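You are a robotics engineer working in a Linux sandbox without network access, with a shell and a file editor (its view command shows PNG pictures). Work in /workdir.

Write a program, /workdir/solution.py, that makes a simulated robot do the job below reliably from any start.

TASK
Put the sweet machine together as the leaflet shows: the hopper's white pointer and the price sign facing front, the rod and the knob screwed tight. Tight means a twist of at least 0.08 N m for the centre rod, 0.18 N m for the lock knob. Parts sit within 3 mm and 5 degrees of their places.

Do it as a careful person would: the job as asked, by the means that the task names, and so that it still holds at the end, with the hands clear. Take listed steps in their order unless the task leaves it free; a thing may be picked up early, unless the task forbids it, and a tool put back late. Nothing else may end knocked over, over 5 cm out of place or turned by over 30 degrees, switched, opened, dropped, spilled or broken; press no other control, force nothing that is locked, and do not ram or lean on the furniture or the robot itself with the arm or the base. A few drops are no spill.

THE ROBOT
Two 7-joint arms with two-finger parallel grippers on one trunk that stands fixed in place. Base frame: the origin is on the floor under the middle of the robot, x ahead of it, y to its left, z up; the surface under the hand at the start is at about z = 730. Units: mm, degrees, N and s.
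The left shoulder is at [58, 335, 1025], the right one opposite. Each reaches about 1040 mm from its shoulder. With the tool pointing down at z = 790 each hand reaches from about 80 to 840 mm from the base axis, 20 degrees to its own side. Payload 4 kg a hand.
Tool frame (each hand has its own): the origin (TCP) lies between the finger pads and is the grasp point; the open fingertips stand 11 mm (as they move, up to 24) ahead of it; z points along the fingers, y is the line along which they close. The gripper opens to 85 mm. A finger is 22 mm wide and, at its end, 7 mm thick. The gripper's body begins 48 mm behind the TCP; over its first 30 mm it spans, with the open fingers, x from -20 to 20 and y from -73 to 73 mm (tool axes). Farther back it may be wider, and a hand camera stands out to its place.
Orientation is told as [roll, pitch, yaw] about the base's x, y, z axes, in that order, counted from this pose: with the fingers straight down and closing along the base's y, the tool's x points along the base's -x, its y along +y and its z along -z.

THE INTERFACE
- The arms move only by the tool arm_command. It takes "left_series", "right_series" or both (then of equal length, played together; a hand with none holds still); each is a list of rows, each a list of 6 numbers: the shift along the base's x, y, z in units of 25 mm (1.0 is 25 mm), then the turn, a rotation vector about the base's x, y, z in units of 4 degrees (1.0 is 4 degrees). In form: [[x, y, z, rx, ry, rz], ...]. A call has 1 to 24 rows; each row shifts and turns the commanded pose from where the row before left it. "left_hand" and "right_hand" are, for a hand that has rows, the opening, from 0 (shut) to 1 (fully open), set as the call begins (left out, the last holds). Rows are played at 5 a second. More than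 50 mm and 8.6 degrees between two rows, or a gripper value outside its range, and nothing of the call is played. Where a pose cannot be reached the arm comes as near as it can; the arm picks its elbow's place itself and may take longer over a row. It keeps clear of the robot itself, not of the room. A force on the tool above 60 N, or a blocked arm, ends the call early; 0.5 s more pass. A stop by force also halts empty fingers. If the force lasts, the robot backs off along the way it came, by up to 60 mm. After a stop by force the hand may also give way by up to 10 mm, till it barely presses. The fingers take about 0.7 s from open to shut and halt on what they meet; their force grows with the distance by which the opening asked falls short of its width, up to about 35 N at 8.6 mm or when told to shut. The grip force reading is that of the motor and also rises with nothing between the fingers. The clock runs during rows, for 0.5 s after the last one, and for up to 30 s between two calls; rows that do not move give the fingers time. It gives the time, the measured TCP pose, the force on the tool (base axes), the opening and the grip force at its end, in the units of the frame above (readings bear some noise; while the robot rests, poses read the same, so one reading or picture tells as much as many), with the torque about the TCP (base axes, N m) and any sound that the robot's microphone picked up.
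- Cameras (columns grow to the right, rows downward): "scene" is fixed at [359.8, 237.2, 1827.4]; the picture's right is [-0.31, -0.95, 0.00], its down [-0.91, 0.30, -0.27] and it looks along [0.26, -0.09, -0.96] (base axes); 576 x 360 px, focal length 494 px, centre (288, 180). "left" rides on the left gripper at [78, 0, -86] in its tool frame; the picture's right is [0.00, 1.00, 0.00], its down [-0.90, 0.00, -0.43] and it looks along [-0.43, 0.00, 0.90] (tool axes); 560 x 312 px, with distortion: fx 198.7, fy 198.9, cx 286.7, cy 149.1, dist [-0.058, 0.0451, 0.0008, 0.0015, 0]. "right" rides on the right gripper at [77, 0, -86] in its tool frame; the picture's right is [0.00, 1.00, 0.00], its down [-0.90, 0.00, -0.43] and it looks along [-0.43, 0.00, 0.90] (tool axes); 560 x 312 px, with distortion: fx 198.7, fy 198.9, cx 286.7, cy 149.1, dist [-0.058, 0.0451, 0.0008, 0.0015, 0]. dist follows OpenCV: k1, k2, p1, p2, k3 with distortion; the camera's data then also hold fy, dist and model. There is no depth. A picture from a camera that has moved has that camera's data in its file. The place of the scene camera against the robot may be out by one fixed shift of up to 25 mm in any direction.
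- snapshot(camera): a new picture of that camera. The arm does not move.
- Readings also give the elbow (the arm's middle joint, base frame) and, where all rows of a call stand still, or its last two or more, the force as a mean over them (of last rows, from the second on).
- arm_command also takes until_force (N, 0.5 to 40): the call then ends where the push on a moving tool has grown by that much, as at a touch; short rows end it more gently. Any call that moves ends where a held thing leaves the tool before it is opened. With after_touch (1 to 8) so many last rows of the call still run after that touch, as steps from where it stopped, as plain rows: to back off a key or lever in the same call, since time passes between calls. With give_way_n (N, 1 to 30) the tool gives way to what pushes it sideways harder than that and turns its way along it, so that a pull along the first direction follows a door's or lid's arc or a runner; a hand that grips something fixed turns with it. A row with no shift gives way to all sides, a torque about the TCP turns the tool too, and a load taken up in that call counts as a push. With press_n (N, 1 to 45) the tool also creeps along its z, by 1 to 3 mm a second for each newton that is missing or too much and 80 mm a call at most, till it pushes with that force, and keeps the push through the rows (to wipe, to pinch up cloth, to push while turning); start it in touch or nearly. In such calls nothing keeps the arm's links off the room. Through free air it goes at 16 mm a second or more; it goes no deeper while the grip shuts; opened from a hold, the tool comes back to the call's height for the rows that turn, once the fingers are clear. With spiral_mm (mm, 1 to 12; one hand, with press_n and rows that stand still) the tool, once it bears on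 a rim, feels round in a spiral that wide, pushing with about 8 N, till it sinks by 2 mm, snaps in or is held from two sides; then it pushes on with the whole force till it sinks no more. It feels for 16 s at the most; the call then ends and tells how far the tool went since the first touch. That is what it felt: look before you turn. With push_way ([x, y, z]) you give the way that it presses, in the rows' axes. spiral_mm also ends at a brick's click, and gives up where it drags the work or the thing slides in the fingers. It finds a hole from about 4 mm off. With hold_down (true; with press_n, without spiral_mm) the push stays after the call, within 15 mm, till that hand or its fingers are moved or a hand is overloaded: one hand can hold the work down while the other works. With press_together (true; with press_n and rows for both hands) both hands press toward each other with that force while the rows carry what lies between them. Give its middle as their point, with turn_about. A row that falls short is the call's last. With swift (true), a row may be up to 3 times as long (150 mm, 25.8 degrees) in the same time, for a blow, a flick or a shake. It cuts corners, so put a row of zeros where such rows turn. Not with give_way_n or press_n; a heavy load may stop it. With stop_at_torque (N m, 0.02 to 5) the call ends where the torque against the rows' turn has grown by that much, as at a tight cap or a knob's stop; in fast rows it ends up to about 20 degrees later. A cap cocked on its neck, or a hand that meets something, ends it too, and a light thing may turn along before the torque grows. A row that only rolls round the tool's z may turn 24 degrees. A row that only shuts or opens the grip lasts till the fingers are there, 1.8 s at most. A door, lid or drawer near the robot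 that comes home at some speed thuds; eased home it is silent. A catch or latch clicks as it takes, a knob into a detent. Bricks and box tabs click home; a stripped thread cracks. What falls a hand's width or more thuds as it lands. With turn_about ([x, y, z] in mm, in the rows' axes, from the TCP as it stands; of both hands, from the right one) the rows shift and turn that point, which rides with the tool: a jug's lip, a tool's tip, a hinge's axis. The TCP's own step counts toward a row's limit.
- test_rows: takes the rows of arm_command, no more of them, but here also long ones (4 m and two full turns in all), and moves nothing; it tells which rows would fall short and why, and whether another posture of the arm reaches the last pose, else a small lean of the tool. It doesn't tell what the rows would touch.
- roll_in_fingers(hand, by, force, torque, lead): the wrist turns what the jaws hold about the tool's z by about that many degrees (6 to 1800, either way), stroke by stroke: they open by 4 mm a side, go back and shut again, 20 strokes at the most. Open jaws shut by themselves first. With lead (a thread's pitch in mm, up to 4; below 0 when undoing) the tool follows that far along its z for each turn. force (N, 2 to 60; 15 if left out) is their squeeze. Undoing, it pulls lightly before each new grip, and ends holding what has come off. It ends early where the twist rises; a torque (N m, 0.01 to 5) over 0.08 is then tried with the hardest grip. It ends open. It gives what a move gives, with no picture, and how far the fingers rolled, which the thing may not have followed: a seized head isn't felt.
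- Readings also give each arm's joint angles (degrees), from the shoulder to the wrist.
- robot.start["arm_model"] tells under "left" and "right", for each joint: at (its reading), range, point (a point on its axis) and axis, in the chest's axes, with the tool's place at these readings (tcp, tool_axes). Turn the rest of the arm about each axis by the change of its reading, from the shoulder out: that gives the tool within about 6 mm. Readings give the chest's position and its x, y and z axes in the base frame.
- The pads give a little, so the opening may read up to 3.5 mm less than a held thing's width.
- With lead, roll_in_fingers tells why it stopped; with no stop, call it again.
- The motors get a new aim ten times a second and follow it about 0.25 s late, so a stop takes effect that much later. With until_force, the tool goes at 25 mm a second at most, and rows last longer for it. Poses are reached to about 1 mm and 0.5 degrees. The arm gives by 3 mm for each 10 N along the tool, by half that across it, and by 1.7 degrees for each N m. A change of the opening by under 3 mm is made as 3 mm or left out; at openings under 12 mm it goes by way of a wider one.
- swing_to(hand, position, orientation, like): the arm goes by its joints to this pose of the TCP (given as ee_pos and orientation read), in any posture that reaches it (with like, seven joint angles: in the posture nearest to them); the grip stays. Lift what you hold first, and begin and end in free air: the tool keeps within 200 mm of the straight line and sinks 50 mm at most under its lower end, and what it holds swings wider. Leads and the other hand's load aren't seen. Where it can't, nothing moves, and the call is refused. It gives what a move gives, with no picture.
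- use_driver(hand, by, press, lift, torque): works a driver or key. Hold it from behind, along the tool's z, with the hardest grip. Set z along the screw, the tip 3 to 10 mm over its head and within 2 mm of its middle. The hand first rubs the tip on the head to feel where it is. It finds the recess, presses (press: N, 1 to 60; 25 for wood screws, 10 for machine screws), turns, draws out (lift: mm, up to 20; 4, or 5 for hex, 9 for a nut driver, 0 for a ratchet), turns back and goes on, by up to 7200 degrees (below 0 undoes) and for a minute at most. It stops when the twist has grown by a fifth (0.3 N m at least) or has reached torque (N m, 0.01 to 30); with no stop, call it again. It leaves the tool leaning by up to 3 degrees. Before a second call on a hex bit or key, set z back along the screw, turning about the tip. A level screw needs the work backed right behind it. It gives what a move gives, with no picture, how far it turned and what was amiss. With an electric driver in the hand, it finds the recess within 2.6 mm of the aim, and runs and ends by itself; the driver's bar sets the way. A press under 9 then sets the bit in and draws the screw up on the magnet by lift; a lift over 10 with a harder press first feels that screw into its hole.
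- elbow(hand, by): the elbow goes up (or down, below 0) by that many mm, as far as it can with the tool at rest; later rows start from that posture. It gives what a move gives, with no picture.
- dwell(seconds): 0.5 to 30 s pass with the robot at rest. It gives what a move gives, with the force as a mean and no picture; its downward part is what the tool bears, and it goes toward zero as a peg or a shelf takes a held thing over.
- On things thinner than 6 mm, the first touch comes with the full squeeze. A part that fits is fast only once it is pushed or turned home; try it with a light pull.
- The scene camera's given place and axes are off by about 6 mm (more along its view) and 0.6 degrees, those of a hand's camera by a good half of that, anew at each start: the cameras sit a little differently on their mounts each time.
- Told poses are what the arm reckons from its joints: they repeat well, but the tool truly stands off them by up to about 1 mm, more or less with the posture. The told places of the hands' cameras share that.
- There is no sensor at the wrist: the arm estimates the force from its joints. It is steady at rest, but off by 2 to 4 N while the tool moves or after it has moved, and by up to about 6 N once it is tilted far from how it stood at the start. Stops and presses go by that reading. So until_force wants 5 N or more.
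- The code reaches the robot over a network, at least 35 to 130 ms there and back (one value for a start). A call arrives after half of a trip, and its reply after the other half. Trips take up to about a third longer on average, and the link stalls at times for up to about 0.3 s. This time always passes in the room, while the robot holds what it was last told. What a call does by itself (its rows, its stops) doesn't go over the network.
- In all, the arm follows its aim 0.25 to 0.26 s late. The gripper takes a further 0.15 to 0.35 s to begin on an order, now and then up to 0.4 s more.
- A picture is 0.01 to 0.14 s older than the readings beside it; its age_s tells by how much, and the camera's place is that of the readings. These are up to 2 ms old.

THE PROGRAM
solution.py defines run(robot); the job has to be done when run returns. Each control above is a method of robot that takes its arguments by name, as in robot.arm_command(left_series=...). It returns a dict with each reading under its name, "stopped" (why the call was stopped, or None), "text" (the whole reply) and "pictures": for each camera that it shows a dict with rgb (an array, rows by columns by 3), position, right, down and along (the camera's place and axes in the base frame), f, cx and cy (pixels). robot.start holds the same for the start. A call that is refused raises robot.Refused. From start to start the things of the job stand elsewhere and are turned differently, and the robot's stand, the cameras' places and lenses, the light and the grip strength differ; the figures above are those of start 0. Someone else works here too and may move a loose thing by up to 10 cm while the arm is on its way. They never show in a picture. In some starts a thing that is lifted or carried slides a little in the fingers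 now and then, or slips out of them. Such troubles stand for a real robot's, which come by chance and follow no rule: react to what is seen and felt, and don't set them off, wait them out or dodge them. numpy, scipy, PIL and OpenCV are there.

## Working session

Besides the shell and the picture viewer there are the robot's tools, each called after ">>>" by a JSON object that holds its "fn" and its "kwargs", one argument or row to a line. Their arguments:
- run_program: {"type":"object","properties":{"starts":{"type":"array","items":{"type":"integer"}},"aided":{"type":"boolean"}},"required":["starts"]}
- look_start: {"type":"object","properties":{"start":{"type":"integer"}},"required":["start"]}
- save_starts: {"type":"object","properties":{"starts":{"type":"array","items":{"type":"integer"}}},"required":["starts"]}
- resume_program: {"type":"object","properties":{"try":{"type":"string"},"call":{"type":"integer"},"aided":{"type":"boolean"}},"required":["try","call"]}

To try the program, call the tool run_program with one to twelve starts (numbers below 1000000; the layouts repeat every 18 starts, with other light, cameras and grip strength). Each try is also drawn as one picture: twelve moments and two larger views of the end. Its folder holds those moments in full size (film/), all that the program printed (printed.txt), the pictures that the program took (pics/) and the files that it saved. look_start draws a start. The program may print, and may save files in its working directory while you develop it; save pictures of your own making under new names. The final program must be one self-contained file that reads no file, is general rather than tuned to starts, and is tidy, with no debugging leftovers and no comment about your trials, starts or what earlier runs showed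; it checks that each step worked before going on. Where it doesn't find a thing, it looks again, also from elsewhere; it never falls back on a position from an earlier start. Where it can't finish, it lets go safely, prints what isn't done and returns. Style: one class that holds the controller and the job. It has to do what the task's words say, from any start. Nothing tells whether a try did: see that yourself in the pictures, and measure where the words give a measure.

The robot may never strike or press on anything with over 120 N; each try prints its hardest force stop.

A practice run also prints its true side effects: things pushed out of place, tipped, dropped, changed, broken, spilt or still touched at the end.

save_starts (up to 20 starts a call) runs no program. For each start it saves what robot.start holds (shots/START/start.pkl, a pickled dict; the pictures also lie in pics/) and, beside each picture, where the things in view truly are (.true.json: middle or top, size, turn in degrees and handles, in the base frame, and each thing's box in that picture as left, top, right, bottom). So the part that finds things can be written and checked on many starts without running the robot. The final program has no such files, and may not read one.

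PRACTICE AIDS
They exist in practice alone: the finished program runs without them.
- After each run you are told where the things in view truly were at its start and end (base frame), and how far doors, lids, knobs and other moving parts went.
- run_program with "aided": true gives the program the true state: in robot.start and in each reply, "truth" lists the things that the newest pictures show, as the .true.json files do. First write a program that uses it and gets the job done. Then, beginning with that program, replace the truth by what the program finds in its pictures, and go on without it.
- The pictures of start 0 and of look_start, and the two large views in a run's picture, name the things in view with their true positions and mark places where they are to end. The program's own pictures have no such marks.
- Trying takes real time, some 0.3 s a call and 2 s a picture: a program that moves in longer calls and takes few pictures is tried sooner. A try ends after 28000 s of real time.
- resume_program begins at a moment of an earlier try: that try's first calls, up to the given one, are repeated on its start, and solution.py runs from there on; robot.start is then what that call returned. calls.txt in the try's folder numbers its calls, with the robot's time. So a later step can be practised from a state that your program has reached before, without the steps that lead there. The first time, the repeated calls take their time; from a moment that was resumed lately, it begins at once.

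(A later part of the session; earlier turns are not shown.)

```bash
cd /workdir; cat dev/d_parts.py
```

```text
# ---------------------------------------------------------------- the parts
# A part's frame stands as in the finished machine: z up from its underside, the front toward -y.

STANDOFF = 80.0
LIFT = 40.0
HOVER = 15.0
ALL_ROUND = range(0, 360, 15)
SEARCH_ORDER = ("block", "hopper", "domed lid", "dosing wheel", "catch dish", "stirrer", "lock knob", "small ring",
                "large ring", "coin plate", "coin box", "globe", "chute plate", "centre rod", "price sign")
SLIDES = [(0, 0, depth, 0, angle, 0) for depth, angle in ((0, 0), (4, 0), (8, 0), (3, 6), (3, -6))]
MISFITS = [(0, 0, height, x, y, 0) for height, x, y in (
    (6, 0, 0), (12, 0, 0), (0, 5, 0), (0, -5, 0), (6, 9, 0), (6, -9, 0), (6, 0, 9), (6, 0, -9))]


def base_shape():
    solids = [box(-55, 55, -105.6, 55.3, 0.5, 10.8), tube(0, 3.9, 10, 138.8), tube(0, 2.7, 138.8, 149.5),
              tube(25.2, 27.1, 10, 13.8, (0, -76.5)), box(58, 115.9, -61.9, -52, 0.5, 19.4),
              box(58, 115.9, -47.8, -38.1, 0.5, 19.4), box(58, 61.4, -52, -47.8, 0.5, 19.4),
              box(113.2, 115.9, -52, -47.8, 0.5, 19.4)]
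    for side in (-1, 1):
        solids.append(box(side * 41.1, side * 45.7, -46, 46, 10, 94.5))
        for end in (-1, 1):
            solids += [box(side * 28.3, side * 41.1, end * 43.7, end * 46, 10, 94.5),
                       box(side * 32.9, side * 41.1, end * 38.6, end * 43.7, 10, 94.5),
                       box(side * 28.3, side * 41.1, end * 35.4, end * 38.6, 10, 94.5)]
    return shape(solids, "red")


def block_shape():
    steps = [box(-40, 40, a, b, 7, 18) for a, b in ((-94.7, -82), (-77.6, -31.5), (-27.5, 18), (22, 35))]
    return shape([box(-40, 40, -94.7, 95, 0.5, 7), tube(8.6, 14.8, 7, 26.5, (0, 73.3))] + steps, "yellow")


def leaflet_shape():
    across = np.array([[0, 0, 1, 0], [1, 0, 0, 0], [0, 1, 0, 0], [0, 0, 0, 1.0]])
    sheet = shift(0, -96.5) @ turn("x", 63)
    rules = [[(-198, y, 0), (198, y, 0)] for y in (100, 189)] + [[(x, 100, 0), (x, 277, 0)] for x in (-119, -40, 40, 119)]
    return shape([prism([(-96.5, 0), (96.5, 0), (38.5, 265)], -210, 210, across)], spacing=6.0,
                 marks=[segment(*apply(sheet, ends), 6.0) for ends in rules])


def plate(width, height):
    return box(0.3 - width / 2, width / 2 - 0.3, -1.5, 1.5, 0.3, height - 0.3)


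def grasps(point, width, leans, headings, bite=8.0, spare=10.0, ledge=0.0, sunk=True):
    """Ways to take a part. The fingers close along y, turned by a heading, and lean about that line.

    With sunk, the point's z is the lowest that the fingers get; else the pads reach past it by bite.
    ledge is the height over the table at which the machine stops the fingers. With a small bite they may
    touch what lies under the part, by their slack.
    """
    found = []
    for lean, facing in itertools.product(leans, headings):
        depth = bite * np.cos(np.radians(lean)) + 11 * abs(np.sin(np.radians(lean)))
        centre = np.add(point, depth * UP * sunk)
        pose = turn("z", facing) @ shift(*centre) @ turn("y", lean) @ DOWN @ shift(z=bite - fingertip(width))
        found.append(Record(pose=pose, width=width, opening=min(width + 2 * spare, 85.0), lowest=centre[2] - depth,
                            ledge=ledge, slack=3.0 * (bite < 2), cost=(lean / 25) ** 2 * sunk))
    return found


def round_grasps(width, lowest, most=30, flats=0.0, **more):
    """flats is the heading at which the fingers meet two facets squarely."""
    return grasps((0, 0, lowest), width, range(-most, most + 1, 5), np.add(ALL_ROUND, flats), **more)


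def wall_grasps(inner, outer, lowest, most, **more):
    return [grasp for side in (-1, 1) for grasp in grasps(
        (0, side * (inner + outer - 1.4) / 2, lowest), outer - inner + 1.4, range(-most, most + 1, 5), ALL_ROUND, **more)]


def edge_grasps(height):
    """A plate by its side edges: at its middle to turn it over, at its top to set it in, best with its face in view."""
    at_top = grasps((0, 0, height - 17), 65, range(-40, 41, 5), (90, 270), ledge=95)
    for grasp in at_top:
        _, y, z = apply(grasp.pose, CAMERA)
        grasp.cost += (max(28 - abs(heading((z - height, y))), 0) / 8) ** 2 + 2 * (y > 0)
    return at_top + grasps((0, 0, height / 2), 65, [*range(-130, -44, 5), *range(45, 131, 5)], (90, 270),
                           bite=5, ledge=np.inf, sunk=False)


def spare_grasps(point, width, leans, headings=(90,), bite=5.0, frame=np.eye(4)):
    """Ways to pick up a part that lies on another side, or to take it from the other hand; not to set it in."""
    found = grasps(point, width, leans, headings, bite, 6.0, ledge=np.inf, sunk=False)
    return [Record(**vars(grasp) | dict(pose=frame @ grasp.pose @ turn("z", roll))) for grasp in found for roll in (0, 180)]


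def from_below(width, reach, leans=(180,)):
    """A round part by its underside, the fingertips reaching that far up."""
    return spare_grasps((0, 0, 0), width, leans, range(0, 180, 15), reach)


def from_the_side(width, heights, bite):
    """A round part across its axis."""
    return [grasp for z in heights for grasp in spare_grasps((0, 0, z), width, (65, 90, 115), range(0, 360, 30), bite)]


def flat_grasps(width, height):
    """A plate that lies flat, by two edges, with the fingertips on what it lies on."""
    across = shift(z=height / 2) @ turn("y", 90)
    return [grasp for z in (11, height - 11) for grasp in spare_grasps((0, 0, z), width, (-90, 90), bite=1.8)] + [
        grasp for z in (-13, 13) for grasp in spare_grasps((0, 0, z), height, (-90, 90), bite=1.8, frame=across)]


def badge(start, end, across, sign, twins):
    """A stripe, lighter (1) or darker (-1) than its sides, that tells a part from its turned twins."""
    line = np.linspace(start, end, 12)
    return Record(lines=np.array([line - across, line, line + across]), sign=sign, twins=[np.eye(4), *twins])


def end_over_end(height):
    return shift(z=height) @ turn("y", 180)


def part(body, seat, entry, holds, turns=(0,), rests=(0,), tumbles=(), stands=None, **more):
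    """seat is its place in the base's frame; entry how far over that it first meets the machine.

    turns are the turns about z that are as good as the seat. rests are the tilts about x, some after a turn
    about z, at which it lies on the table; tumbles those after a fall, stands those at which it can be put down.
    berths are its places in the block's frame, host the part that centres it, leeway how high over its seat
    it may seem to stop when it is home. A slim part needs a second camera to tell how it lies in the fingers.
    """
    def poses(tilts):
        pairs = [tilt if isinstance(tilt, tuple) else (tilt, 0) for tilt in tilts]
        return [lying(body, turn("x", tilt) @ turn("z", spin)) for tilt, spin in pairs]

    traits = dict(screwed=False, flats=False, slim=False, badge=None, berths=(), host=None, leeway=2.8) | more
    return Record(body=body, seat=seat, entry=entry, grasps=holds, turns=turns, rests=poses(rests),
                  tumbles=poses(tumbles), stands=poses(stands or rests[:1]),
                  period=1 if turns is ALL_ROUND else 360 / len(turns), **traits)


def fixtures():
    """The things that stay where they are."""
    shapes = dict(base=base_shape(), leaflet=leaflet_shape(), block=block_shape())
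    return {name: Record(body=body, rests=[shift(z=TABLE)], tumbles=[], period=360, badge=None, berths=())
            for name, body in shapes.items()}


def catalogue():
    """The parts in the leaflet's order."""
    hexagon = [(8.08 * np.cos(a), 8.08 * np.sin(a)) for a in np.radians(range(0, 360, 60))]
    pointer = [(-11, -49.8), (0, -63.7), (11, -49.8)]
    thin = dict(bite=5, spare=7)
    spout = dict(bite=5, spare=6, ledge=50, sunk=False)
    pockets = [circle(8.5, 10.3, apply(turn("z", angle), [23, 0, 0])) for angle in (0, 120, 240)]
    return {
        "catch dish": part(
            shape([tube(0, 22, 0.3, 3), tube(20.9, 23.9, 0.3, 13.8)], "yellow"),
            shift(0, -76.5, 12), 4, round_grasps(48, 5.5, 15, bite=6, spare=7) + from_below(48, 9), ALL_ROUND,
            tumbles=(180,), leeway=4.2),
        "coin box": part(
            shape([plate(65, 81.5), box(-25.8, 25.8, -31, -28, 0.5, 39.7), box(-25.8, -22.9, -28, -1.5, 0.5, 39.7),
                   box(22.9, 25.8, -28, -1.5, 0.5, 39.7), box(-22.9, 22.9, -28, -1.5, 0.5, 3)], "shady",
                  clarity=0.8),
            shift(0, 41.1, 12), 83,
            grasps((0, 0, 66), 65, range(-40, 41, 5), (90, 270), ledge=95)
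            + spare_grasps((-19, 0, 22), 51.6, range(-135, -44, 15)) + spare_grasps((0, 0, 22), 65, range(45, 136, 15))
            + spare_grasps((0, -14.7, 22), 32.5, (-105, -90, -75, 75, 90, 105), (0,), -8),
            tumbles=(90, -90, (90, 78), (90, -78))),
        "chute plate": part(
            shape([plate(65, 38), box(-13.7, 13.7, -24.1, -1.5, 19.7, 21.7), box(-13.7, 13.7, -20, -1.5, 33.3, 35.7),
                   box(-13.7, -10.9, -24.1, -1.5, 21.7, 33.3), box(10.9, 13.7, -24.1, -1.5, 21.7, 33.3)]),
            shift(0, -41.1, 12), 83,
            edge_grasps(38) + grasps((-16, 0, 28), 27, range(-130, -39, 5), (90,), **spout)
            + grasps((16, 0, 28), 27, range(40, 131, 5), (270,), **spout)
            + spare_grasps((0, 0, 9), 65, range(150, 211, 15)),
            rests=(40.3, -90), tumbles=(90, 174), stands=(40.3, -90), slim=True),
        "price sign": part(
            shape([plate(50, 62)], "green"), shift(87.3, -50, 8), 12,
            grasps((0, 0, 44), 3, range(-30, 31, 5), (0, 180), bite=10) + flat_grasps(50, 62), rests=(90,), slim=True,
            berths=[shift(0, y, 7) for y in (20, -29.5, -79.8)],
            badge=badge((-18, -1.6, 53), (18, -1.6, 53), (0, 0, 7), 1,
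                        [turn("z", 180), end_over_end(62), end_over_end(62) @ turn("z", 180)])),
        "coin plate": part(
            shape([plate(65, 42), box(-17, 17, -15, -7.5, 18.3, 22.7),
                   prism(np.multiply(hexagon, 0.75) + [0, 20.5], 1.5, 8, turn("x", 90))], "yellow"),
            shift(0, -41.1, 50), 45, edge_grasps(42) + flat_grasps(65, 42) + spare_grasps((0, 0, 8), 65, (150, 165, 180)),
            rests=(126, 90), tumbles=(-90,), stands=(52.5, 126), slim=True,
            badge=badge((-9, -1.6, 31.5), (9, -1.6, 31.5), (0, 0, 4.5), -1, [end_over_end(42)])),
        "hopper": part(
            shape([tube(4.3, 10, 0.3, 6.5), box(-49.8, 49.8, -49.8, 49.8, 6.5, 11.8), tube(38, 42, 11.8, 40.6),
                   prism(pointer, 6.5, 11.8)], "dark",
                  [circle(4.3, 11.8), circle(8.5, 11.8, (0, -24))]
                  + [segment(a, b, 0.6) for a, b in itertools.combinations(np.c_[pointer, [11.8] * 3], 2)]),
            shift(z=89), 61, wall_grasps(38, 42, 20, 30, spare=7) + from_below(20, 5.5), tumbles=(180,),
            badge=badge((0, -53, 12), (0, -58, 12), (14, 0, 0), 1, [turn("z", angle) for angle in (90, 180, 270)])),
        "dosing wheel": part(
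            shape([tube(4.3, 36.3, 0.5, 10.3), tube(4.3, 11, 10.3, 21.8)], "white", pockets), shift(z=101), 49,
            round_grasps(22, 12, 35, 7.5, bite=6, spare=7) + from_below(72.6, 10), (0, 120, 240), tumbles=(180,)),
        "stirrer": part(
            shape([tube(4.3, 10.8, 0.5, 15.4)] + [box(10, 32.8, -2, 2, 0.5, 4.2, turn("z", 90 * k)) for k in range(4)],
                  "blue"),
            shift(z=123), 27,
            round_grasps(22, 5.5, 30, 7.5, bite=6, spare=7) + spare_grasps((0, 0, 2), 65.6, (180,), (0, 90)),
            (0, 90, 180, 270), tumbles=(180,)),
        "large ring": part(
            shape([tube(42.7, 49.9, 0.5, 15.3)]), shift(z=101), 49,
            wall_grasps(43, 50, 8, 15, ledge=131, **thin), ALL_ROUND, host="hopper"),
        "centre rod": part(
            shape([prism(hexagon, 0, 72.5), tube(0, 2.7, 72.5, 104.7)]), shift(z=140.5), 10,
            grasps((0, 0, 45), 14, range(-30, 31, 5), range(0, 360, 60), bite=14, spare=8)
            + from_the_side(15, (14, 55), 3),
            ALL_ROUND, rests=(90,), screwed=True, flats=True, slim=True, berths=[shift(0, 73.3, 7)]),
        "globe": part(
            shape([tube(43.2, 46.3, 0, 12), lathe([(43.2, 12), (46.3, 12), (55.3, 28), (52, 28)]),
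                   lathe([(52, 28), (55.3, 28), (58.3, 44), (55, 44)]),
                   lathe([(55, 44), (58.3, 44), (56.2, 60), (52, 60)]),
                   lathe([(52, 60), (56.2, 60), (45.6, 79.7), (33.2, 79.7)]), tube(33.2, 37.3, 79.7, 94.8)],
                  belly=(45.5 * UP, np.array([58.6, 58.6, 54.5])), clarity=0.8),
            shift(z=116.7), 129,
            round_grasps(75, 83, 20) + spare_grasps((0, 44.7, 4), 4.5, range(120, 241, 30), range(0, 360, 30)),
            ALL_ROUND, tumbles=(180, 120), host="hopper"),
        "small ring": part(
            shape([tube(38, 43.7, 0.4, 13.5)], "yellow"), shift(z=200), 46,
            wall_grasps(38.2, 44, 6.5, 20, ledge=212, **thin), ALL_ROUND, host="globe"),
        "domed lid": part(
            shape([tube(3.6, 31.8, 0.3, 6.1), lathe([(3.6, 6.1), (44, 6.1), (44, 8.7), (15.5, 17), (3.6, 17)]),
                   tube(3.6, 15.5, 17, 26.7)], "red"),
            shift(z=207.5), 38, round_grasps(31.2, 18, bite=6, spare=7) + from_below(64, 5.3), ALL_ROUND,
            tumbles=(180,), host="globe"),
        "lock knob": part(
            shape([tube(0, 9, 0.3, 2.3), tube(0, 14.2, 2.3, 19.1)], "dark"), shift(z=235), 10.5,
            round_grasps(29.6, 3, 40, spare=7) + from_below(29.6, 14) + from_the_side(29.6, (8,), 5),
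            ALL_ROUND, tumbles=(180, 90), screwed=True),
    }
```

```bash
cd /workdir; cat dev/e_plan.py
```

```text
# ---------------------------------------------------------------- reaching and planning

HANDS = ("left", "right")
CANTS = np.array([0, -8, 8, -15, 15])  # how far the fingers may be askew on a part at the end of the reach


def other_hand(hand):
    return HANDS[hand == "left"]


def side_of(hand):
    return 1 if hand == "left" else -1


def looking_at(point, facing, lean, span):
    """The tool's pose whose camera has the point before it, over the fingers."""
    return shift(*point) @ turn("z", facing) @ turn("y", lean) @ DOWN @ shift(*-(CAMERA + span * SIGHT))


def make_arm(model, chest):
    shoulder, elbow, wrist = np.array(model["point"])[[1, 3, 5]]
    return Record(shoulder=shoulder + chest, upper=norm(elbow - shoulder), fore=norm(wrist - elbow),
                  hand=norm(np.array(model["tcp"]) - wrist),
                  roll_sign=-np.sign(np.dot(model["axis"][6], model["tool_axes"][2])))


def posture(arm, poses):
    """With the elbow up: the wrist's distance from the shoulder, its bearing, its bend and the hand's roll."""
    pointing = poses[..., :3, 2]
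    span = poses[..., :3, 3] - arm.hand * pointing - arm.shoulder
    reach = norm(span)
    along = np.minimum((reach ** 2 + arm.upper ** 2 - arm.fore ** 2) / (2 * reach), arm.upper)[..., None]
    above = np.cross(unit(span), unit(np.cross(UP, span)))
    forearm = unit(span - along * unit(span) - np.sqrt(arm.upper ** 2 - along ** 2) * above)
    hinge = np.cross(forearm, pointing)
    bend = np.arctan2(norm(hinge), (forearm * pointing).sum(-1))
    roll = np.arctan2((poses[..., :3, 0] * hinge).sum(-1), -(poses[..., :3, 1] * hinge).sum(-1))
    return reach, np.degrees(np.arctan2(span[..., 1], span[..., 0])), np.degrees(bend), np.degrees(roll)


def strain(arm, poses, rolling=True):
    """How near the poses are to the arm's limits: 0 at ease, infinite out of reach."""
    reach, bearing, bend, roll = posture(arm, poses)
    total = 0.0
    for value, easy, limit in ((reach, 680, 727), (-reach, -330, -270), (bend, 95, 114), (-bend, -30, -12),
                               (np.abs(roll) * rolling, 125, 166), (np.abs(bearing), 80, 110)):
        share = np.maximum(value - easy, 0) / (limit - easy)
        total = total + np.where(share > 1, np.inf, 2 * share ** 2)
    return total


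def within_reach(arm, pose, reach=715.0):
    """The pose, drawn level toward the shoulder as far as the arm needs."""
    span = pose[:3, 3] - arm.hand * pose[:3, 2] - arm.shoulder
    excess = norm(span[:2]) - np.sqrt(max(reach ** 2 - span[2] ** 2, 0))
    return shift(*-unit(span[:2]) * max(excess, 0)) @ pose


def to_coordinates(arm, pose, roll=None):
    """Position, lean and turn of the tool, the turn counted as the last joint makes it."""
    _, bearing, _, usual = posture(arm, pose)
    lean = unit(np.cross(-UP, pose[:3, 2]))[:2] * np.degrees(np.arccos(np.clip(-pose[2, 2], -1, 1)))
    wound = bearing + 180 + (usual if roll is None else roll)
    facing = heading(-(twist([0, 0, 0, *-lean, 0]) @ pose)[:2, 0])
    return np.r_[pose[:3, 3], lean, wound + wrap(facing - wound)]


def from_coordinates(values):
    return twist([*values[:5], 0]) @ turn("z", values[5]) @ DOWN


def sweep(corners, step, angle=8.0):
    """Poses along the straight lines between coordinates."""
    poses = []
    for a, b in zip(corners, corners[1:]):
        count = int(np.ceil(max(norm((b - a)[:3]) / step, norm((b - a)[3:]) / angle)))
        poses += [from_coordinates(a + (b - a) * (k + 1) / count) for k in range(count)]
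    return poses


def room(bodies, obstacles, enough=20.0):
    """The least gap between any of the placed bodies and the obstacles or the table."""
    gap = enough
    for body, pose in bodies:
        points = apply(pose, body.points)
        low, high = points.min(0), points.max(0)
        gap = min(gap, low[2] - TABLE)
        for other, where in obstacles:
            centre = apply(where, (other.low + other.high) / 2)
            if norm(centre - np.clip(centre, low, high)) < norm(other.high - other.low) / 2 + gap:
                gap = clearance(body, pose, other, where, gap)
    return gap


def route(arm, start, roll, end, load, obstacles):
    """A way of the tool from start to end that keeps its load, (body, pose in the tool), clear."""
    first, last = to_coordinates(arm, start, roll), to_coordinates(arm, end)

    def gap_at(pose):
        return room([(body, pose @ offset) for body, offset in load], obstacles, 30.0)

    at_ends = gap_at(start), gap_at(end)
    best, step = None, 40.0 / len(load)
    for detour, height in itertools.product((0, 150), range(0, 401, 50)):
        corners = [first]
        for share, values in ((0, first), (0.5, (first + last) / 2), (1, last)):
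            raised = np.r_[values[0] - detour * (share == 0.5), values[1], max(values[2], TABLE + height), values[3:]]
            raised[:3] = within_reach(arm, from_coordinates(raised), 722)[:3, 3]
            corners.append(raised)
        corners.append(last)
        poses = sweep(corners, 15.0, 6.0)
        if not poses:
            return []
        if np.isinf(strain(arm, np.array(poses), rolling=False)).any():
            continue
        worst = np.inf
        for pose in poses:
            wanted = min(25.0, *(gap - 1 + max(norm((pose - there)[:2, 3]) - 5, 0) / 3
                                 for gap, there in zip(at_ends, (start, end))))
            worst = min(worst, gap_at(pose) - wanted)
            if worst < -15:
                break
        if worst >= 0:
            return sweep(corners, step)
        if worst >= -15 and (best is None or worst > best[0]):
            best = worst, corners
    return sweep(best[1], step) if best else None


def cheapest_chain(taking, leaving, passing, goals, legs=4):
    """The cheapest carries from place 0 to a goal, each as (way of holding, place); no place means a hand-over.

    taking and leaving are costs by place and way, passing by the giver's and the taker's way.
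    """
    holding, history, best = taking[0], [], (np.inf, None)
    for _ in range(legs):
        options = holding + leaving + 6.0
        arrival, bringing = options.min(1), options.argmin(1)
        goal = goals[arrival[goals].argmin()]
        if arrival[goal] < best[0]:
            chain = [(bringing[goal], goal)]
            for sources, ways in history[::-1]:
                source = sources[chain[0][0]]
                chain.insert(0, (ways[source], source) if source < len(ways) else (source - len(ways), None))
            best = arrival[goal], chain
        if best[0] <= holding.min() + 12.0:
            break
        onward = np.vstack([arrival[:, None] + taking, holding[:, None] + passing])
        holding = onward.min(0)
        history.append((onward.argmin(0), bringing))
    return best[1]


def passing_costs(ways):
    """A first guess at the cost of each hand-over, and a number that is the same for hand-overs of like shape."""
    poses = np.array([grasp.pose for _, grasp in ways])
    pads = [np.array([apply(grasp.pose, (0, side * (grasp.width / 2 + 4), fingertip(grasp.width) - 10))
                      for _, grasp in ways]) for side in (-1, 1)]
    apart = np.min([cdist(a, b) for a in pads for b in pads], 0)
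    angles = np.degrees(np.arccos(np.clip(poses[:, :3, 2] @ poses[:, :3, 2].T, -1, 1)))
    left = np.array([hand == "left" for hand, _ in ways])
    possible = (left[:, None] != left) & (angles > 75) & (apart > 17)
    shapes = ([1.3, 2.1, 0.7, 0] @ np.linalg.inv(poses)) @ (poses @ [37, 59, 83, 1]).T * np.where(left, 1, -1)
    return np.where(possible, 20 + ((angles - 115) / 30) ** 2 + 60 / apart.clip(17), np.inf), shapes


def meeting(arms, body, ways, spots, obstacles):
    """The part's pose for a hand-over between two ways of holding it, if there is one."""
    for (_, staying), (_, moving) in itertools.permutations(ways):
        shut, wide = gripper_shape(round(staying.width)), gripper_shape(round(moving.opening))
        if any(clearance(shut, staying.pose, wide, moving.pose @ shift(z=-back), 3.0) < 2 for back in (0, 15, 35)):
            return None
    grasps_of = dict(ways)
    across = unit(grasps_of["right"].pose[:3, 2] - grasps_of["left"].pose[:3, 2])
    aligned = inverse(turn("z", heading(across) - 90) @ turn("x", np.degrees(np.arcsin(across[2])))) @ shift(*-body.middle)
    turns = [turn("z", yaw) @ turn("x", tilt) @ turn("y", roll) @ aligned
             for yaw in range(-60, 61, 20) for tilt in (-20, 0, 20) for roll in range(0, 360, 20)]
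    places = [shift(*spot, TABLE + height) for spot in spots for height in (130, 190, 250, 310)]
    poses = np.reshape(np.reshape(places, (-1, 1, 4, 4)) @ turns, (-1, 4, 4))
    costs = (poses[:, 2, 3] - TABLE) / 150
    for hand, grasp in ways:
        tools = poses @ grasp.pose
        costs += strain(arms[hand], tools) + strain(arms[hand], tools @ shift(z=-STANDOFF)) / 2
        costs += (1 + tools[:, 2, 2]) ** 2 + np.where(tools[:, 2, 3] - TABLE < 120 * (1.5 + tools[:, 2, 2]), np.inf, 0)
    for number in np.argsort(costs)[:200:4]:
        bodies = [(gripper_shape(85), poses[number] @ grasp.pose @ shift(z=-back))
                  for _, grasp in ways for back in (0, STANDOFF)] + [(body, poses[number])]
        if costs[number] < 9 and room(bodies, obstacles, 30.0) >= 30:
            return poses[number]
    return None


def reach_costs(arms, ways, tools, raised):
    """The costs of taking and of leaving the part, by place and way."""
    leaning = np.degrees(np.arccos(np.clip(-tools[..., 2, 2], -1, 1)))
    leaving = np.where(leaning > 54, np.inf, (leaning / 25) ** 2 + (leaning / 38) ** 6)
    taking = np.zeros_like(leaving)
    for hand in HANDS:
        own = np.isfinite(leaving) & [way[0] == hand for way in ways]
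        leaving[own] += np.maximum(strain(arms[hand], tools[own]), strain(arms[hand], raised[own]))
        taking[own] = strain(arms[hand], tools[own] @ shift(z=-STANDOFF)) / 2
    return taking + leaving, leaving


def plan(arms, part, pose, seat, spots, obstacles, held=None):
    """The next step of the best plan that brings the part to its seat, if need be by free spots and hand-overs.

    A step with a grasp is to take the part, from the other hand at a meeting; one without is to put it at a target.
    """
    ways = [(held.hand, held.grasp)] if held else []
    ways += [(hand, grasp) for hand in HANDS for grasp in part.grasps]
    facings = ALL_ROUND if len(part.turns) < len(ALL_ROUND) else (0,)
    places = [pose] + [seat @ turn("z", angle) for angle in part.turns]
    goals = np.arange(1, len(places))
    places += [shift(*spot) @ turn("z", angle) @ rest for spot in spots for angle in facings for rest in part.stands]
    tools = np.array(places)[:, None] @ np.array([grasp.pose for _, grasp in ways])
    drops = np.array([max(grasp.ledge + 1.5 - part.seat[2, 3] - grasp.lowest, 0) for _, grasp in ways])
    tools[goals, :, 2, 3] += np.minimum(drops, part.entry)
    canted = np.array([shift(z=abs(angle) / 3) @ tools[0] @ turn("x", angle) for angle in CANTS])
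    costs, _ = reach_costs(arms, ways, canted, shift(z=LIFT) @ canted)
    cants = (costs + CANTS[:, None] ** 2 / 7).argmin(0) * [not grasp.slack for _, grasp in ways]
    tools[0] = canted[cants, range(len(ways))]
    raised = tools.copy()
    raised[..., 2, 3] += LIFT
    raised[goals, :, 2, 3] += part.entry + HOVER - LIFT - np.minimum(drops, part.entry)
    taking, leaving = reach_costs(arms, ways, tools, raised)
    if part.screwed:
        for (angle, most), hand in itertools.product(((-65, 4), (-35, np.inf), (35, np.inf), (65, 4)), HANDS):
            own = np.ix_(goals, [way[0] == hand for way in ways])
            turned = shift(z=6) @ about(seat[:3, 3], angle) @ tools[own]
            leaving[own] += np.minimum(strain(arms[hand], turned) / 2, most)
    leaving[goals] += np.where(np.isinf(drops), np.inf, [grasp.cost for _, grasp in ways])
    leaving[goals[-1] + 1:] += norm(np.array(places)[goals[-1] + 1:, None, :2, 3] - pose[:2, 3]) / 200
    taking[0] += CANTS[cants] ** 2 / 7
    taking[goals], leaving[0] = np.inf, np.inf
    passing, shapes = passing_costs(ways)
    same = np.unique(np.round(tools[..., :3, 1:] @ [100, 37, 1] + 0.123, 1).reshape(-1, 3), axis=0,
                     return_inverse=True)[1].reshape(taking.shape)
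    checked, meetings = set(), {}
    if held:
        taking[0], taking[:, 0], passing[:, 0] = np.inf, np.inf, np.inf
        taking[0, 0], same[0, 0] = 0.0, -1
        checked.add(-1)
    while chain := cheapest_chain(taking, leaving, passing, goals):
        stops = [(0, chain[0][0]), chain[-1][::-1]]
        pairs = []
        for (way, place), (onward, _) in zip(chain, chain[1:]):
            stops += [(place, way), (place, onward)] * (place is not None)
            pairs += [(way, onward)] * (place is None and (way, onward) not in meetings)
        stops = [stop for stop in stops if same[stop] not in checked]
        if stops:
            grasp, tool = ways[stops[0][1]][1], tools[stops[0]]
            wide = gripper_shape(round(grasp.opening))
            gap = room([(wide, tool @ shift(z=-grasp.slack)), (wide, raised[stops[0]]), (wide, tool @ shift(z=-30)),
                        (gripper_shape(round(grasp.width)), tool @ shift(z=-grasp.slack)),
                        (gripper_shape(85), tool @ shift(z=-STANDOFF))], obstacles, 8.0)
            checked.add(same[stops[0]])
            for costs in (taking, leaving):
                costs[same == same[stops[0]]] += np.inf if gap < 1 else 3 * (1 - gap / 8) ** 2
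        elif pairs:
            meetings[pairs[0]] = meeting(arms, part.body, [ways[way] for way in pairs[0]], spots, obstacles)
            if meetings[pairs[0]] is None:
                passing[np.abs(shapes - shapes[pairs[0]]) < 1e-5] = np.inf
        elif not held:
            hand, grasp = ways[chain[0][0]]
            return Record(hand=hand, grasp=grasp, approach=inverse(pose) @ tools[0, chain[0][0]], legs=len(chain))
        elif chain[0][1] is None:
            hand, grasp = ways[chain[1][0]]
            return Record(hand=hand, grasp=grasp, approach=grasp.pose, meeting=meetings[0, chain[1][0]], legs=len(chain))
        else:
            return Record(grasp=None, target=places[chain[0][1]], final=len(chain) == 1, drop=drops[0], legs=len(chain))
    return None


def spare_place(arm, load, poses, obstacles):
    """Of the poses for the held part, the one that the arm reaches best with room for the fingers, if any."""
    tools = np.array(poses) @ inverse(load[1][1])
    costs = strain(arm, tools) + strain(arm, shift(z=LIFT) @ tools) + 40 * (1 + tools[:, 2, 2]) ** 2
    for number in np.argsort(costs):
        bodies = [(load[0][0], tools[number] @ shift(z=-3)), (gripper_shape(85), tools[number] @ shift(z=-STANDOFF))]
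        if costs[number] < 15 and room(bodies, obstacles, 2.0) >= 1:
            return poses[number]
    return None


# ---------------------------------------------------------------- feeling for a seat
# The chances are kept on a grid of errors in x, y and yaw.

ERRORS = np.stack(np.meshgrid(*[np.linspace(-6, 6, 41)] * 2, np.linspace(-5, 5, 21), indexing="ij"), -1)


def first_chances(centre, angle, spreads):
    """Chances round a centre, with spreads along the heading angle, across it and in yaw."""
    return (1 + (((ERRORS - centre) @ turn("z", angle)[:3, :3] / spreads) ** 2).sum(-1) / 4) ** -3.5


def after_miss(chances, tried, keyed):
    return chances * (1 - 0.9 * np.exp(-(((ERRORS - tried) * [1 / 0.85, 1 / 0.85, keyed / 1.3]) ** 2).sum(-1) ** 2))


def likeliest(chances, keyed):
    summed = gaussian_filter(chances, (1.2, 1.2, 0.8 * keyed))
    return ERRORS[np.unravel_index(summed.argmax(), summed.shape)]
```

```bash
cd /workdir; sed -n 1,420p dev/g_ctl.py
```

```text
# ---------------------------------------------------------------- the robot and the job

SURVEY = np.array([(520, 440), (700, 330), (480, 220), (660, 90), (480, -40)])
THREAD = 6 * 360
PITCH = 1.0


class Trouble(Exception):
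    """A step did not work."""


class Assembler:
    def __init__(self, robot):
        self.robot = robot
        self.state = dict(robot.start)
        self.arms = {hand: make_arm(robot.start["arm_model"][hand], robot.start["chest position"]) for hand in HANDS}
        self.aims = {hand: self.tool(hand) for hand in HANDS}
        self.cameras = {hand: Record(error=np.zeros(7)) for hand in HANDS}
        self.parts = catalogue()
        self.things = fixtures() | self.parts
        self.poses = {}  # of the things on the table
        self.seated = {}  # the poses of the mounted parts in the base's frame
        self.doubtful = []  # mounted parts that did not pass their check
        self.missing = {}  # where things that have to be found again were last
        self.ghosts = []  # (name, pose) where a part seemed to lie but could not be taken
        self.held = None
        self.working = "left"
        self.parked = set()
        self.table = None  # an outline within which there is table for sure

    # ------------------------------------------------------------ moving

    def call(self, control, **arguments):
        try:
            reply = getattr(self.robot, control)(**arguments)
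        except self.robot.Refused as refusal:
            raise Trouble(f"refused: {refusal}") from refusal
        self.state.update(reply)
        return reply

    def tool(self, hand):
        pose = shift(*self.state[hand + "_ee_pos"])
        pose[:3, :3] = Rotation.from_euler("xyz", self.state[hand + "_orientation"], degrees=True).as_matrix()
        return pose @ DOWN

    def opening(self, hand):
        return self.state[hand + "_opening"]

    def play(self, hand, poses, opening=None, **options):
        """Takes the tool through the poses; gives why it stopped early, if it did."""
        rows = [(difference(a, b) / [25, 25, 25, 4, 4, 4]).tolist() for a, b in zip([self.aims[hand]] + poses, poses)]
        if opening is not None:
            options[hand + "_hand"] = float(np.clip(opening / 85, 0, 1))
        size = int(np.ceil(len(rows) / np.ceil(len(rows) / 24)))
        for first in range(0, len(rows), size):
            reply = self.call("arm_command", **{hand + "_series": rows[first:first + size]}, **options)
            stop = reply["stopped"] or (any("out of reach" in key for key in reply) and "fell short")
            self.aims[hand] = self.tool(hand) if stop else poses[min(first + size, len(rows)) - 1]
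            if stop and "left the tool" in stop:
                raise Trouble("it slipped from the fingers")
            if stop:
                return stop
        return None

    def glide(self, hand, target, step=30.0, angle=6.0, **options):
        start = self.aims[hand]
        change = difference(start, target)
        count = max(1, int(np.ceil(max(norm(change[:3]) / step, norm(change[3:]) / angle))))
        poses = []
        for share in np.arange(1, count + 1) / count:
            pose = twist(change * share)
            pose[:3, :3] = pose[:3, :3] @ start[:3, :3]
            poses.append(shift(*start[:3, 3]) @ pose)
        return self.play(hand, poses, **options)

    def rest(self, hand):
        """Lets the arm come to rest and counts further moves from where it truly stands."""
        self.call("dwell", seconds=0.5)
        self.aims[hand] = self.tool(hand)

    def settle(self, hand, target, within=0.4, tries=3):
        """Brings the tool onto a near target, as exactly as it goes."""
        for _ in range(tries):
            error = difference(self.tool(hand), target)
            if norm(error[:3]) < within and norm(error[3:]) < within:
                return
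            self.glide(hand, target, step=10)
            self.rest(hand)

    def lower(self, hand, goal, beyond=3.0):
        """Lowers the tool gently to the goal, or beyond, till it touches; gives how far it stays over the goal."""
        self.glide(hand, shift(z=-beyond) @ goal, step=1.0, until_force=6)
        self.rest(hand)
        return self.tool(hand)[2, 3] - goal[2, 3]

    def grip(self, hand, opening):
        self.play(hand, [self.aims[hand]], opening)
        return self.opening(hand)

    def placed(self, without=None):
        """The bodies on the table and in the machine, with their poses."""
        poses = dict(self.poses)
        if "base" in poses and without != "base":
            poses |= {name: poses["base"] @ seat for name, seat in self.seated.items()}
        return [(self.things[name].body, pose) for name, pose in poses.items() if name != without]

    def laden(self, hand):
        return bool(self.held) and self.held.hand == hand

    def held_pose(self):
        return self.tool(self.held.hand) @ self.held.offset

    def load(self, hand):
        """The bodies that move with the tool, with their poses in it."""
        load = [(gripper_shape(round(self.opening(hand))), np.eye(4))]
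        if self.laden(hand):
            load.append((self.parts[self.held.name].body, self.held.offset))
        return load

    def obstacles(self, hand):
        """What is in this hand's way, the other hand and its forearm included."""
        other = other_hand(hand)
        tool = self.tool(other)
        wrist = tool[:3, 3] - self.arms[other].hand * tool[:3, 2]
        way = unit(np.array(self.state[other + "_elbow"]) - wrist)
        forearm = shift(*wrist) @ turn("z", heading(way)) @ turn("y", np.degrees(np.arccos(way[2])))
        return self.placed() + [(body, tool @ offset) for body, offset in self.load(other)] + [
            (LIMB, forearm), (LIMB, tool @ shift(z=-470))]

    def travel(self, hand, target, opening=None):
        """Goes to the target through free air, and opens the fingers there if they are empty."""
        self.parked.discard(hand)
        for _ in range(3):
            roll = self.state[hand + "_joint angles"][6] * self.arms[hand].roll_sign
            poses = route(self.arms[hand], self.aims[hand], roll, target, self.load(hand), self.obstacles(hand))
            if poses is None:
                raise Trouble(f"no free way for the {hand} hand")
            stop = self.play(hand, poses + [target])
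            if stop not in (None, "fell short"):
                raise Trouble(stop)
            if stop or abs(self.state[hand + "_joint angles"][2]) > 40:
                self.call("elbow", hand=hand, by=200)
                self.aims[hand] = self.tool(hand)
            if stop is None:
                if opening is not None and not self.laden(hand) and abs(opening - self.opening(hand)) > 3:
                    self.grip(hand, opening)
                return
        raise Trouble(f"the {hand} hand does not get there")

    def park(self, hand):
        side = side_of(hand)
        self.travel(hand, shift(420, side * 520, TABLE + 330) @ turn("z", 180 + side * 27) @ DOWN, 85)
        self.parked.add(hand)

    def use(self, hand):
        """Makes room for this hand to work."""
        if other_hand(hand) not in self.parked:
            self.park(other_hand(hand))
        self.working = hand

    # ------------------------------------------------------------ looking

    def view_in(self, reply, hand):
        return make_view(reply["pictures"][hand], self.cameras[hand], self.tool(hand), self.opening(hand))

    def look(self, hand):
        self.rest(hand)
        return self.view_in(self.call("snapshot", camera=hand), hand)

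    def viewpoints(self, hand, point, span, leans=range(-20, 51, 10)):
        """Free tool poses that show the point from about that far, one for each side, the easiest first."""
        found, obstacles = [], self.obstacles(hand)
        for facing in range(0, 360, 30):
            poses = np.array([looking_at(point, facing, lean, span + more) for more in (0, 40, 80) for lean in leans])
            costs = strain(self.arms[hand], poses) + [more + (lean / 30) ** 2 for more in range(3) for lean in leans]
            for cost, pose in sorted(zip(costs, poses), key=lambda pair: pair[0]):
                if np.isfinite(cost) and room([(gripper_shape(85), pose)], obstacles, 35.0) >= 35:
                    found.append(Record(cost=cost, pose=pose, facing=facing, side=-turn("z", facing)[:3, 0]))
                    break
        return sorted(found, key=lambda viewpoint: viewpoint.cost)

    def look_round(self, point, span, count, hand=None):
        """Views of the point from several sides."""
        if hand is None:
            hand = min(HANDS, key=lambda hand: norm(point - self.arms[hand].shoulder) - 100 * (hand == self.working)
                       + 500 * self.laden(hand))
        self.use(hand)
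        viewpoints = self.viewpoints(hand, point, span, range(-10, 51, 10))
        chosen, views = viewpoints[:1], []
        while len(chosen) < min(count, len(viewpoints)):
            chosen.append(max(viewpoints, key=lambda one: min(
                abs(wrap(one.facing - other.facing)) or -np.inf for other in chosen) - 8 * one.cost))
        for viewpoint in sorted(chosen, key=lambda one: to_coordinates(self.arms[hand], one.pose)[5]):
            with contextlib.suppress(Trouble):
                self.travel(hand, viewpoint.pose, 85)
                views.append(self.look(hand))
        return views

    def look_from(self, hand, point, sides, span, leans):
        """A view of the point from as near one of the sides as the hand gets; the idle hand keeps to its own half."""
        viewpoints = [one for one in self.viewpoints(hand, point, span, leans)
                      if hand == self.working or one.side[1] * side_of(hand) > 0.4]
        views = []
        for viewpoint in sorted(viewpoints, key=lambda one: one.cost - 6 * np.dot(sides, one.side).max())[:3]:
            with contextlib.suppress(Trouble):
                self.travel(hand, viewpoint.pose, 85)
                views.append(self.look(hand))
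                break
        if hand != self.working:
            self.use(self.working)
        return views

    def scan(self, offset=(0, 0)):
        """Views of the whole table from high up."""
        views = []
        for hand in HANDS:
            self.use(hand)
            side = side_of(hand)
            for x, y in (SURVEY + offset) * [1, side] + [0, min(60 * side, 0)]:
                self.travel(hand, within_reach(self.arms[hand], looking_at((x, y, TABLE), 90 * side, 18, 430)), 85)
                views.append(self.look(hand))
        return views

    # ------------------------------------------------------------ finding things

    def survey(self):
        """Finds the base, corrects the cameras' mounts on it, and finds all else."""
        views = [self.view_in(self.robot.start, hand) for hand in HANDS] + self.scan()
        sheets = [lay_out(view, WORKTOP, 6.0) for view in views]
        for name in ("base", "leaflet"):
            self.poses[name] = self.candidates(name, sheets)[0][1]
        self.calibrate(views)
        sheets = [lay_out(view, WORKTOP, 3.0) for view in views]
        found = {}
        for name in SEARCH_ORDER:
            found[name] = self.candidates(name, sheets)
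            self.poses[name] = found[name][0][1]
        for name in SEARCH_ORDER:
            if not self.decide(name, found[name], views):
                self.missing[name] = found[name][0][1]
        self.table = cv2.convexHull(np.float32(np.vstack(
            [apply(pose, body.corners)[:, :2] for body, pose in self.placed("leaflet")])))

    def calibrate(self, views):
        guess, body = upright(self.poses["base"]), self.things["base"].body
        for hand in HANDS[::-1]:
            views = views + self.look_round(apply(guess, [20, -25, 40]), 260, 4, hand)

        def place(x):
            self.cameras["left"].error, self.cameras["right"].error = x[3:10], x[10:]
            return [guess @ shift(*x[:2]) @ turn("z", x[2])] * len(views)

        x, share = fit([(view, body, ()) for view in views], place, [10, 10, 5] + [3, 3, 4, 0.4, 0.4, 0.4, 0.3] * 2,
                       (4, 4, 3, 3, 2, 2, 1.5, 1.5, 1, 1, 0.8, 0.8))
        if share < 0.35:
            raise Trouble("the base is not found")
        self.poses["base"] = place(x)[0]

    def candidates(self, name, sheets):
        """The poses at which the sheets seem to show the thing, each with its score, the best first."""
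        thing, found = self.things[name], []
        guesses = [(1.25, self.poses["block"] @ berth) for berth in thing.berths if "block" in self.poses]
        guesses += [(1.0, self.missing[name])] if name in self.missing else []
        lost = apply(self.missing[name], thing.body.middle) if name in self.missing.keys() & self.parts else None
        for score, pose in search(sheets, thing, self.placed(name), guesses, lost):
            failures = sum(other == name and alike(pose, ghost) and norm((pose - ghost)[:3] @ [*thing.body.middle, 1]) < 12
                           for other, ghost in self.ghosts)
            found.append((score * 0.8 ** failures, pose))
        return sorted(found, key=lambda pair: -pair[0])

    def candidates_near(self, name, views, point, radius):
        sheets = [lay_out(view, point[:2] + [[-radius], [radius]], 3.0) for view in views]
        return self.candidates(name, sheets) if views else []

    def decide(self, name, found, views, least=0.36):
        """Settles on one of the candidates, after closer looks if they leave a doubt. Tells whether there was one."""
        thing, looked, closer = self.things[name], [], []
        if convincing(thing, found) and self.orient(name, found[0][1], views):
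            return True
        for score, pose in found:
            middle = apply(pose, thing.body.middle)
            if len(looked) < 3 and score > 0.6 * found[0][0] and all(norm(middle - other) > 50 for other in looked):
                looked.append(middle)
                self.poses[name] = pose
                views = self.look_round(middle, 240, 3)
                near = self.candidates_near(name, views, middle, norm(thing.body.high - thing.body.low) + middle[2] - TABLE)
                closer += [(0.7 * better + 0.3 * max(score, better / 2), pose, views) for better, pose in near[:1]]
                if near and near[0][0] > 0.52:
                    break
        self.poses.pop(name, None)
        score, pose, views = max(closer, key=lambda entry: entry[0], default=(0, None, None))
        if score > least:
            self.orient(name, pose, views)
        return score > least

    def orient(self, name, pose, views):
        """Notes the thing's pose, choosing among its twins by its badge. Tells whether no doubt is left."""
        thing = self.things[name]
        self.poses[name] = pose
        if not thing.badge:
            return True
        before = self.missing.get(name, pose)
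        twins = sorted((pose @ twin for twin in thing.badge.twins), key=lambda twin: norm(difference(before, twin)[3:]))
        shown = [badge_shown(views, thing, twin, self.placed(name)) for twin in twins]
        self.poses[name] = twins[np.argmax(np.array(shown) - np.arange(len(twins)) / 1000)]
        return max(shown) > 0.1

    def truer_twin(self, name, pose, views, cover=()):
        """How the part is turned from this pose, if its badge shows that it is."""
        part = self.parts[name]
        twins = part.badge.twins if part.badge else ()
        shown = [badge_shown(views, part, pose @ twin, [*cover, *self.placed(name)]) for twin in twins]
        return twins[np.argmax(shown)] if twins and max(shown) > max(shown[0], 0) + 0.06 else None

    def gone(self, name, point, views):
        """Whether the thing lay near the point, but the views of that place do not show it."""
        body, pose = self.things[name].body, self.poses[name]
        if norm((apply(pose, body.middle) - point)[:2]) > 220:
            return False
        return 0 < refine(views, body, pose, self.placed(name), (1, 1, 0.5, 0.5, 0.5, 1.5))[1] < 0.33 * body.clarity

    def relocate(self, name, neighbours=True):
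        """Looks for a missing thing round where it was last, then all over the table; and after its neighbours."""
        last = np.r_[apply(self.missing[name], self.things[name].body.middle)[:2], TABLE + 20]
        views = self.look_round(last, 340, 3)
        moved_too = [other for other in SEARCH_ORDER if neighbours and other in self.poses and self.gone(other, last, views)]
        self.missing |= {other: self.poses.pop(other) for other in moved_too}
        for other in moved_too:
            self.relocate(other, False)
        done = self.decide(name, self.candidates_near(name, views, last, 210), views)
        for offset, least in (((0, 0), 0.36), ((-130, 60), 0.33), ((70, -60), 0.28)):
            if not done:
                views = self.scan(offset)
                found = self.candidates(name, [lay_out(view, WORKTOP, 3.0) for view in views])
                done = self.decide(name, found, views, least)
        if not done:
            raise LookupError(f"the {name} is not found")
        del self.missing[name]

    def relocate_base(self):
        for span in (340, 420):
            middle = apply(self.missing["base"], [20, -25, 40])
            views = self.look_round(middle, span, 4)
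            fits = [self.machine_in(views, guess) for _, guess in self.candidates_near("base", views, middle, 260)[:5]]
            base, share = max(fits, key=lambda pair: pair[1], default=(None, 0))
            if share > 0.38:
                self.poses["base"] = base
                del self.missing["base"]
                return
        raise LookupError("the base is not found")

    def confirm(self, name, pose, views, cover):
        """A part's pose, refined from near views; the last of them has to show it where it is expected."""
        part, others = self.parts[name], cover + self.placed(name)
        berths = [shift(z=TABLE) @ berth for berth in part.berths]
        resting = any(alike(pose @ twin, rest) for rest in part.rests + part.tumbles + berths
                      for twin in (part.badge.twins if part.badge else [np.eye(4)]))
        seen, _ = refine(views, part.body, pose, others, RESTING if resting else PERCHED, (5, 4, 3, 2, 1.5, 1, 1))
        _, share = refine(views[-1:], part.body, seen, others, (0.5,) * 6, (1.5, 1.2))
        if share < 0.4 * part.body.clarity or norm((seen - pose)[:3] @ [*part.body.middle, 1]) > 8:
            raise Trouble("it is not where it was")
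        self.mind_badge(name, seen, views, cover)
        return seen

    def mind_badge(self, name, pose, views, cover):
        """Gives up the step if the part, held or about to be taken, proves to be turned otherwise than thought."""
        twin = self.truer_twin(name, pose, views, cover)
        if twin is None:
            return
        if self.held:
            held = self.held
            held.offset, held.origin = held.offset @ twin, None if held.origin is None else held.origin @ twin
            held.grasp = Record(**vars(held.grasp) | dict(pose=inverse(twin) @ held.grasp.pose))
        else:
            self.missing[name] = pose @ twin
        raise Trouble("it is the other way round")

    def machine_in(self, views, guess, cover=()):
        """The base's pose as the views show it and the parts on it, and the share of their edges met."""
        items = [(self.things["base"].body, np.eye(4))]
        items += [(self.parts[name].body, seat) for name, seat in self.seated.items()]
        base = upright(guess)
        sightings = [(view, body, [*cover, *((other, base @ seat) for other, seat in items if other is not body)])
                     for view in views for body, _ in items]
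        x, share = fit(sightings, lambda x: [base @ twist([*x[:3], 0, 0, x[3]]) @ seat for _, seat in items] * len(views),
                       (2, 2, 0.7, 1), (4, 3, 2, 1.5, 1, 1, 0.8))
        return base @ twist([*x[:3], 0, 0, x[3]]), share

    def measure(self, name, pose, views, pivot, prior, starts, cover=(), carried=()):
        """Fits the machine and a part at it. Gives the part's pose as the first view has it, and the lesser share.

        The part may have moved about the pivot, a pose, by about the prior from one of the starts.
        carried are views in which it lay in the same fingers as in the first, but elsewhere.
        """
        body, cover = self.parts[name].body, list(cover)
        bases, shares = zip(*(self.machine_in([view], self.poses["base"], cover + [(body, pose)]) for view in views))
        if max(shares) > 0.25:
            self.poses["base"] = bases[0]
        elif len(views) > 1:
            self.missing["base"] = self.poses["base"]
            raise Trouble("the base is not where it was")
        frames = [base @ inverse(bases[0]) for base in bases] + [view.tool @ inverse(views[0].tool) for view in carried]
        sightings = [(view, body, cover * (view.camera is not views[0].camera) + self.placed(name))
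                     for view in [*views, *carried]]
        pose, share = fit_part(sightings, frames, pose, pivot, prior, starts)
        return pose, min(share, max(shares))

    def look_aside(self, hand):
        """A view from close by, which shows the held part against another background."""
        here, load, obstacles = self.aims[hand], self.load(hand), self.placed()
        aside = max((shift(*way) @ here for way in itertools.product((-18, 18), (-18, 18), (30, 5))), key=lambda pose: (
            room([(body, pose @ offset) for body, offset in load], obstacles, 12.0) - strain(self.arms[hand], pose)))
        self.glide(hand, aside, step=5, until_force=10)
        view = self.look(hand)
        self.glide(hand, here, step=5, until_force=10)
        return view

    def measure_held(self, afresh=False, helped=False):
```

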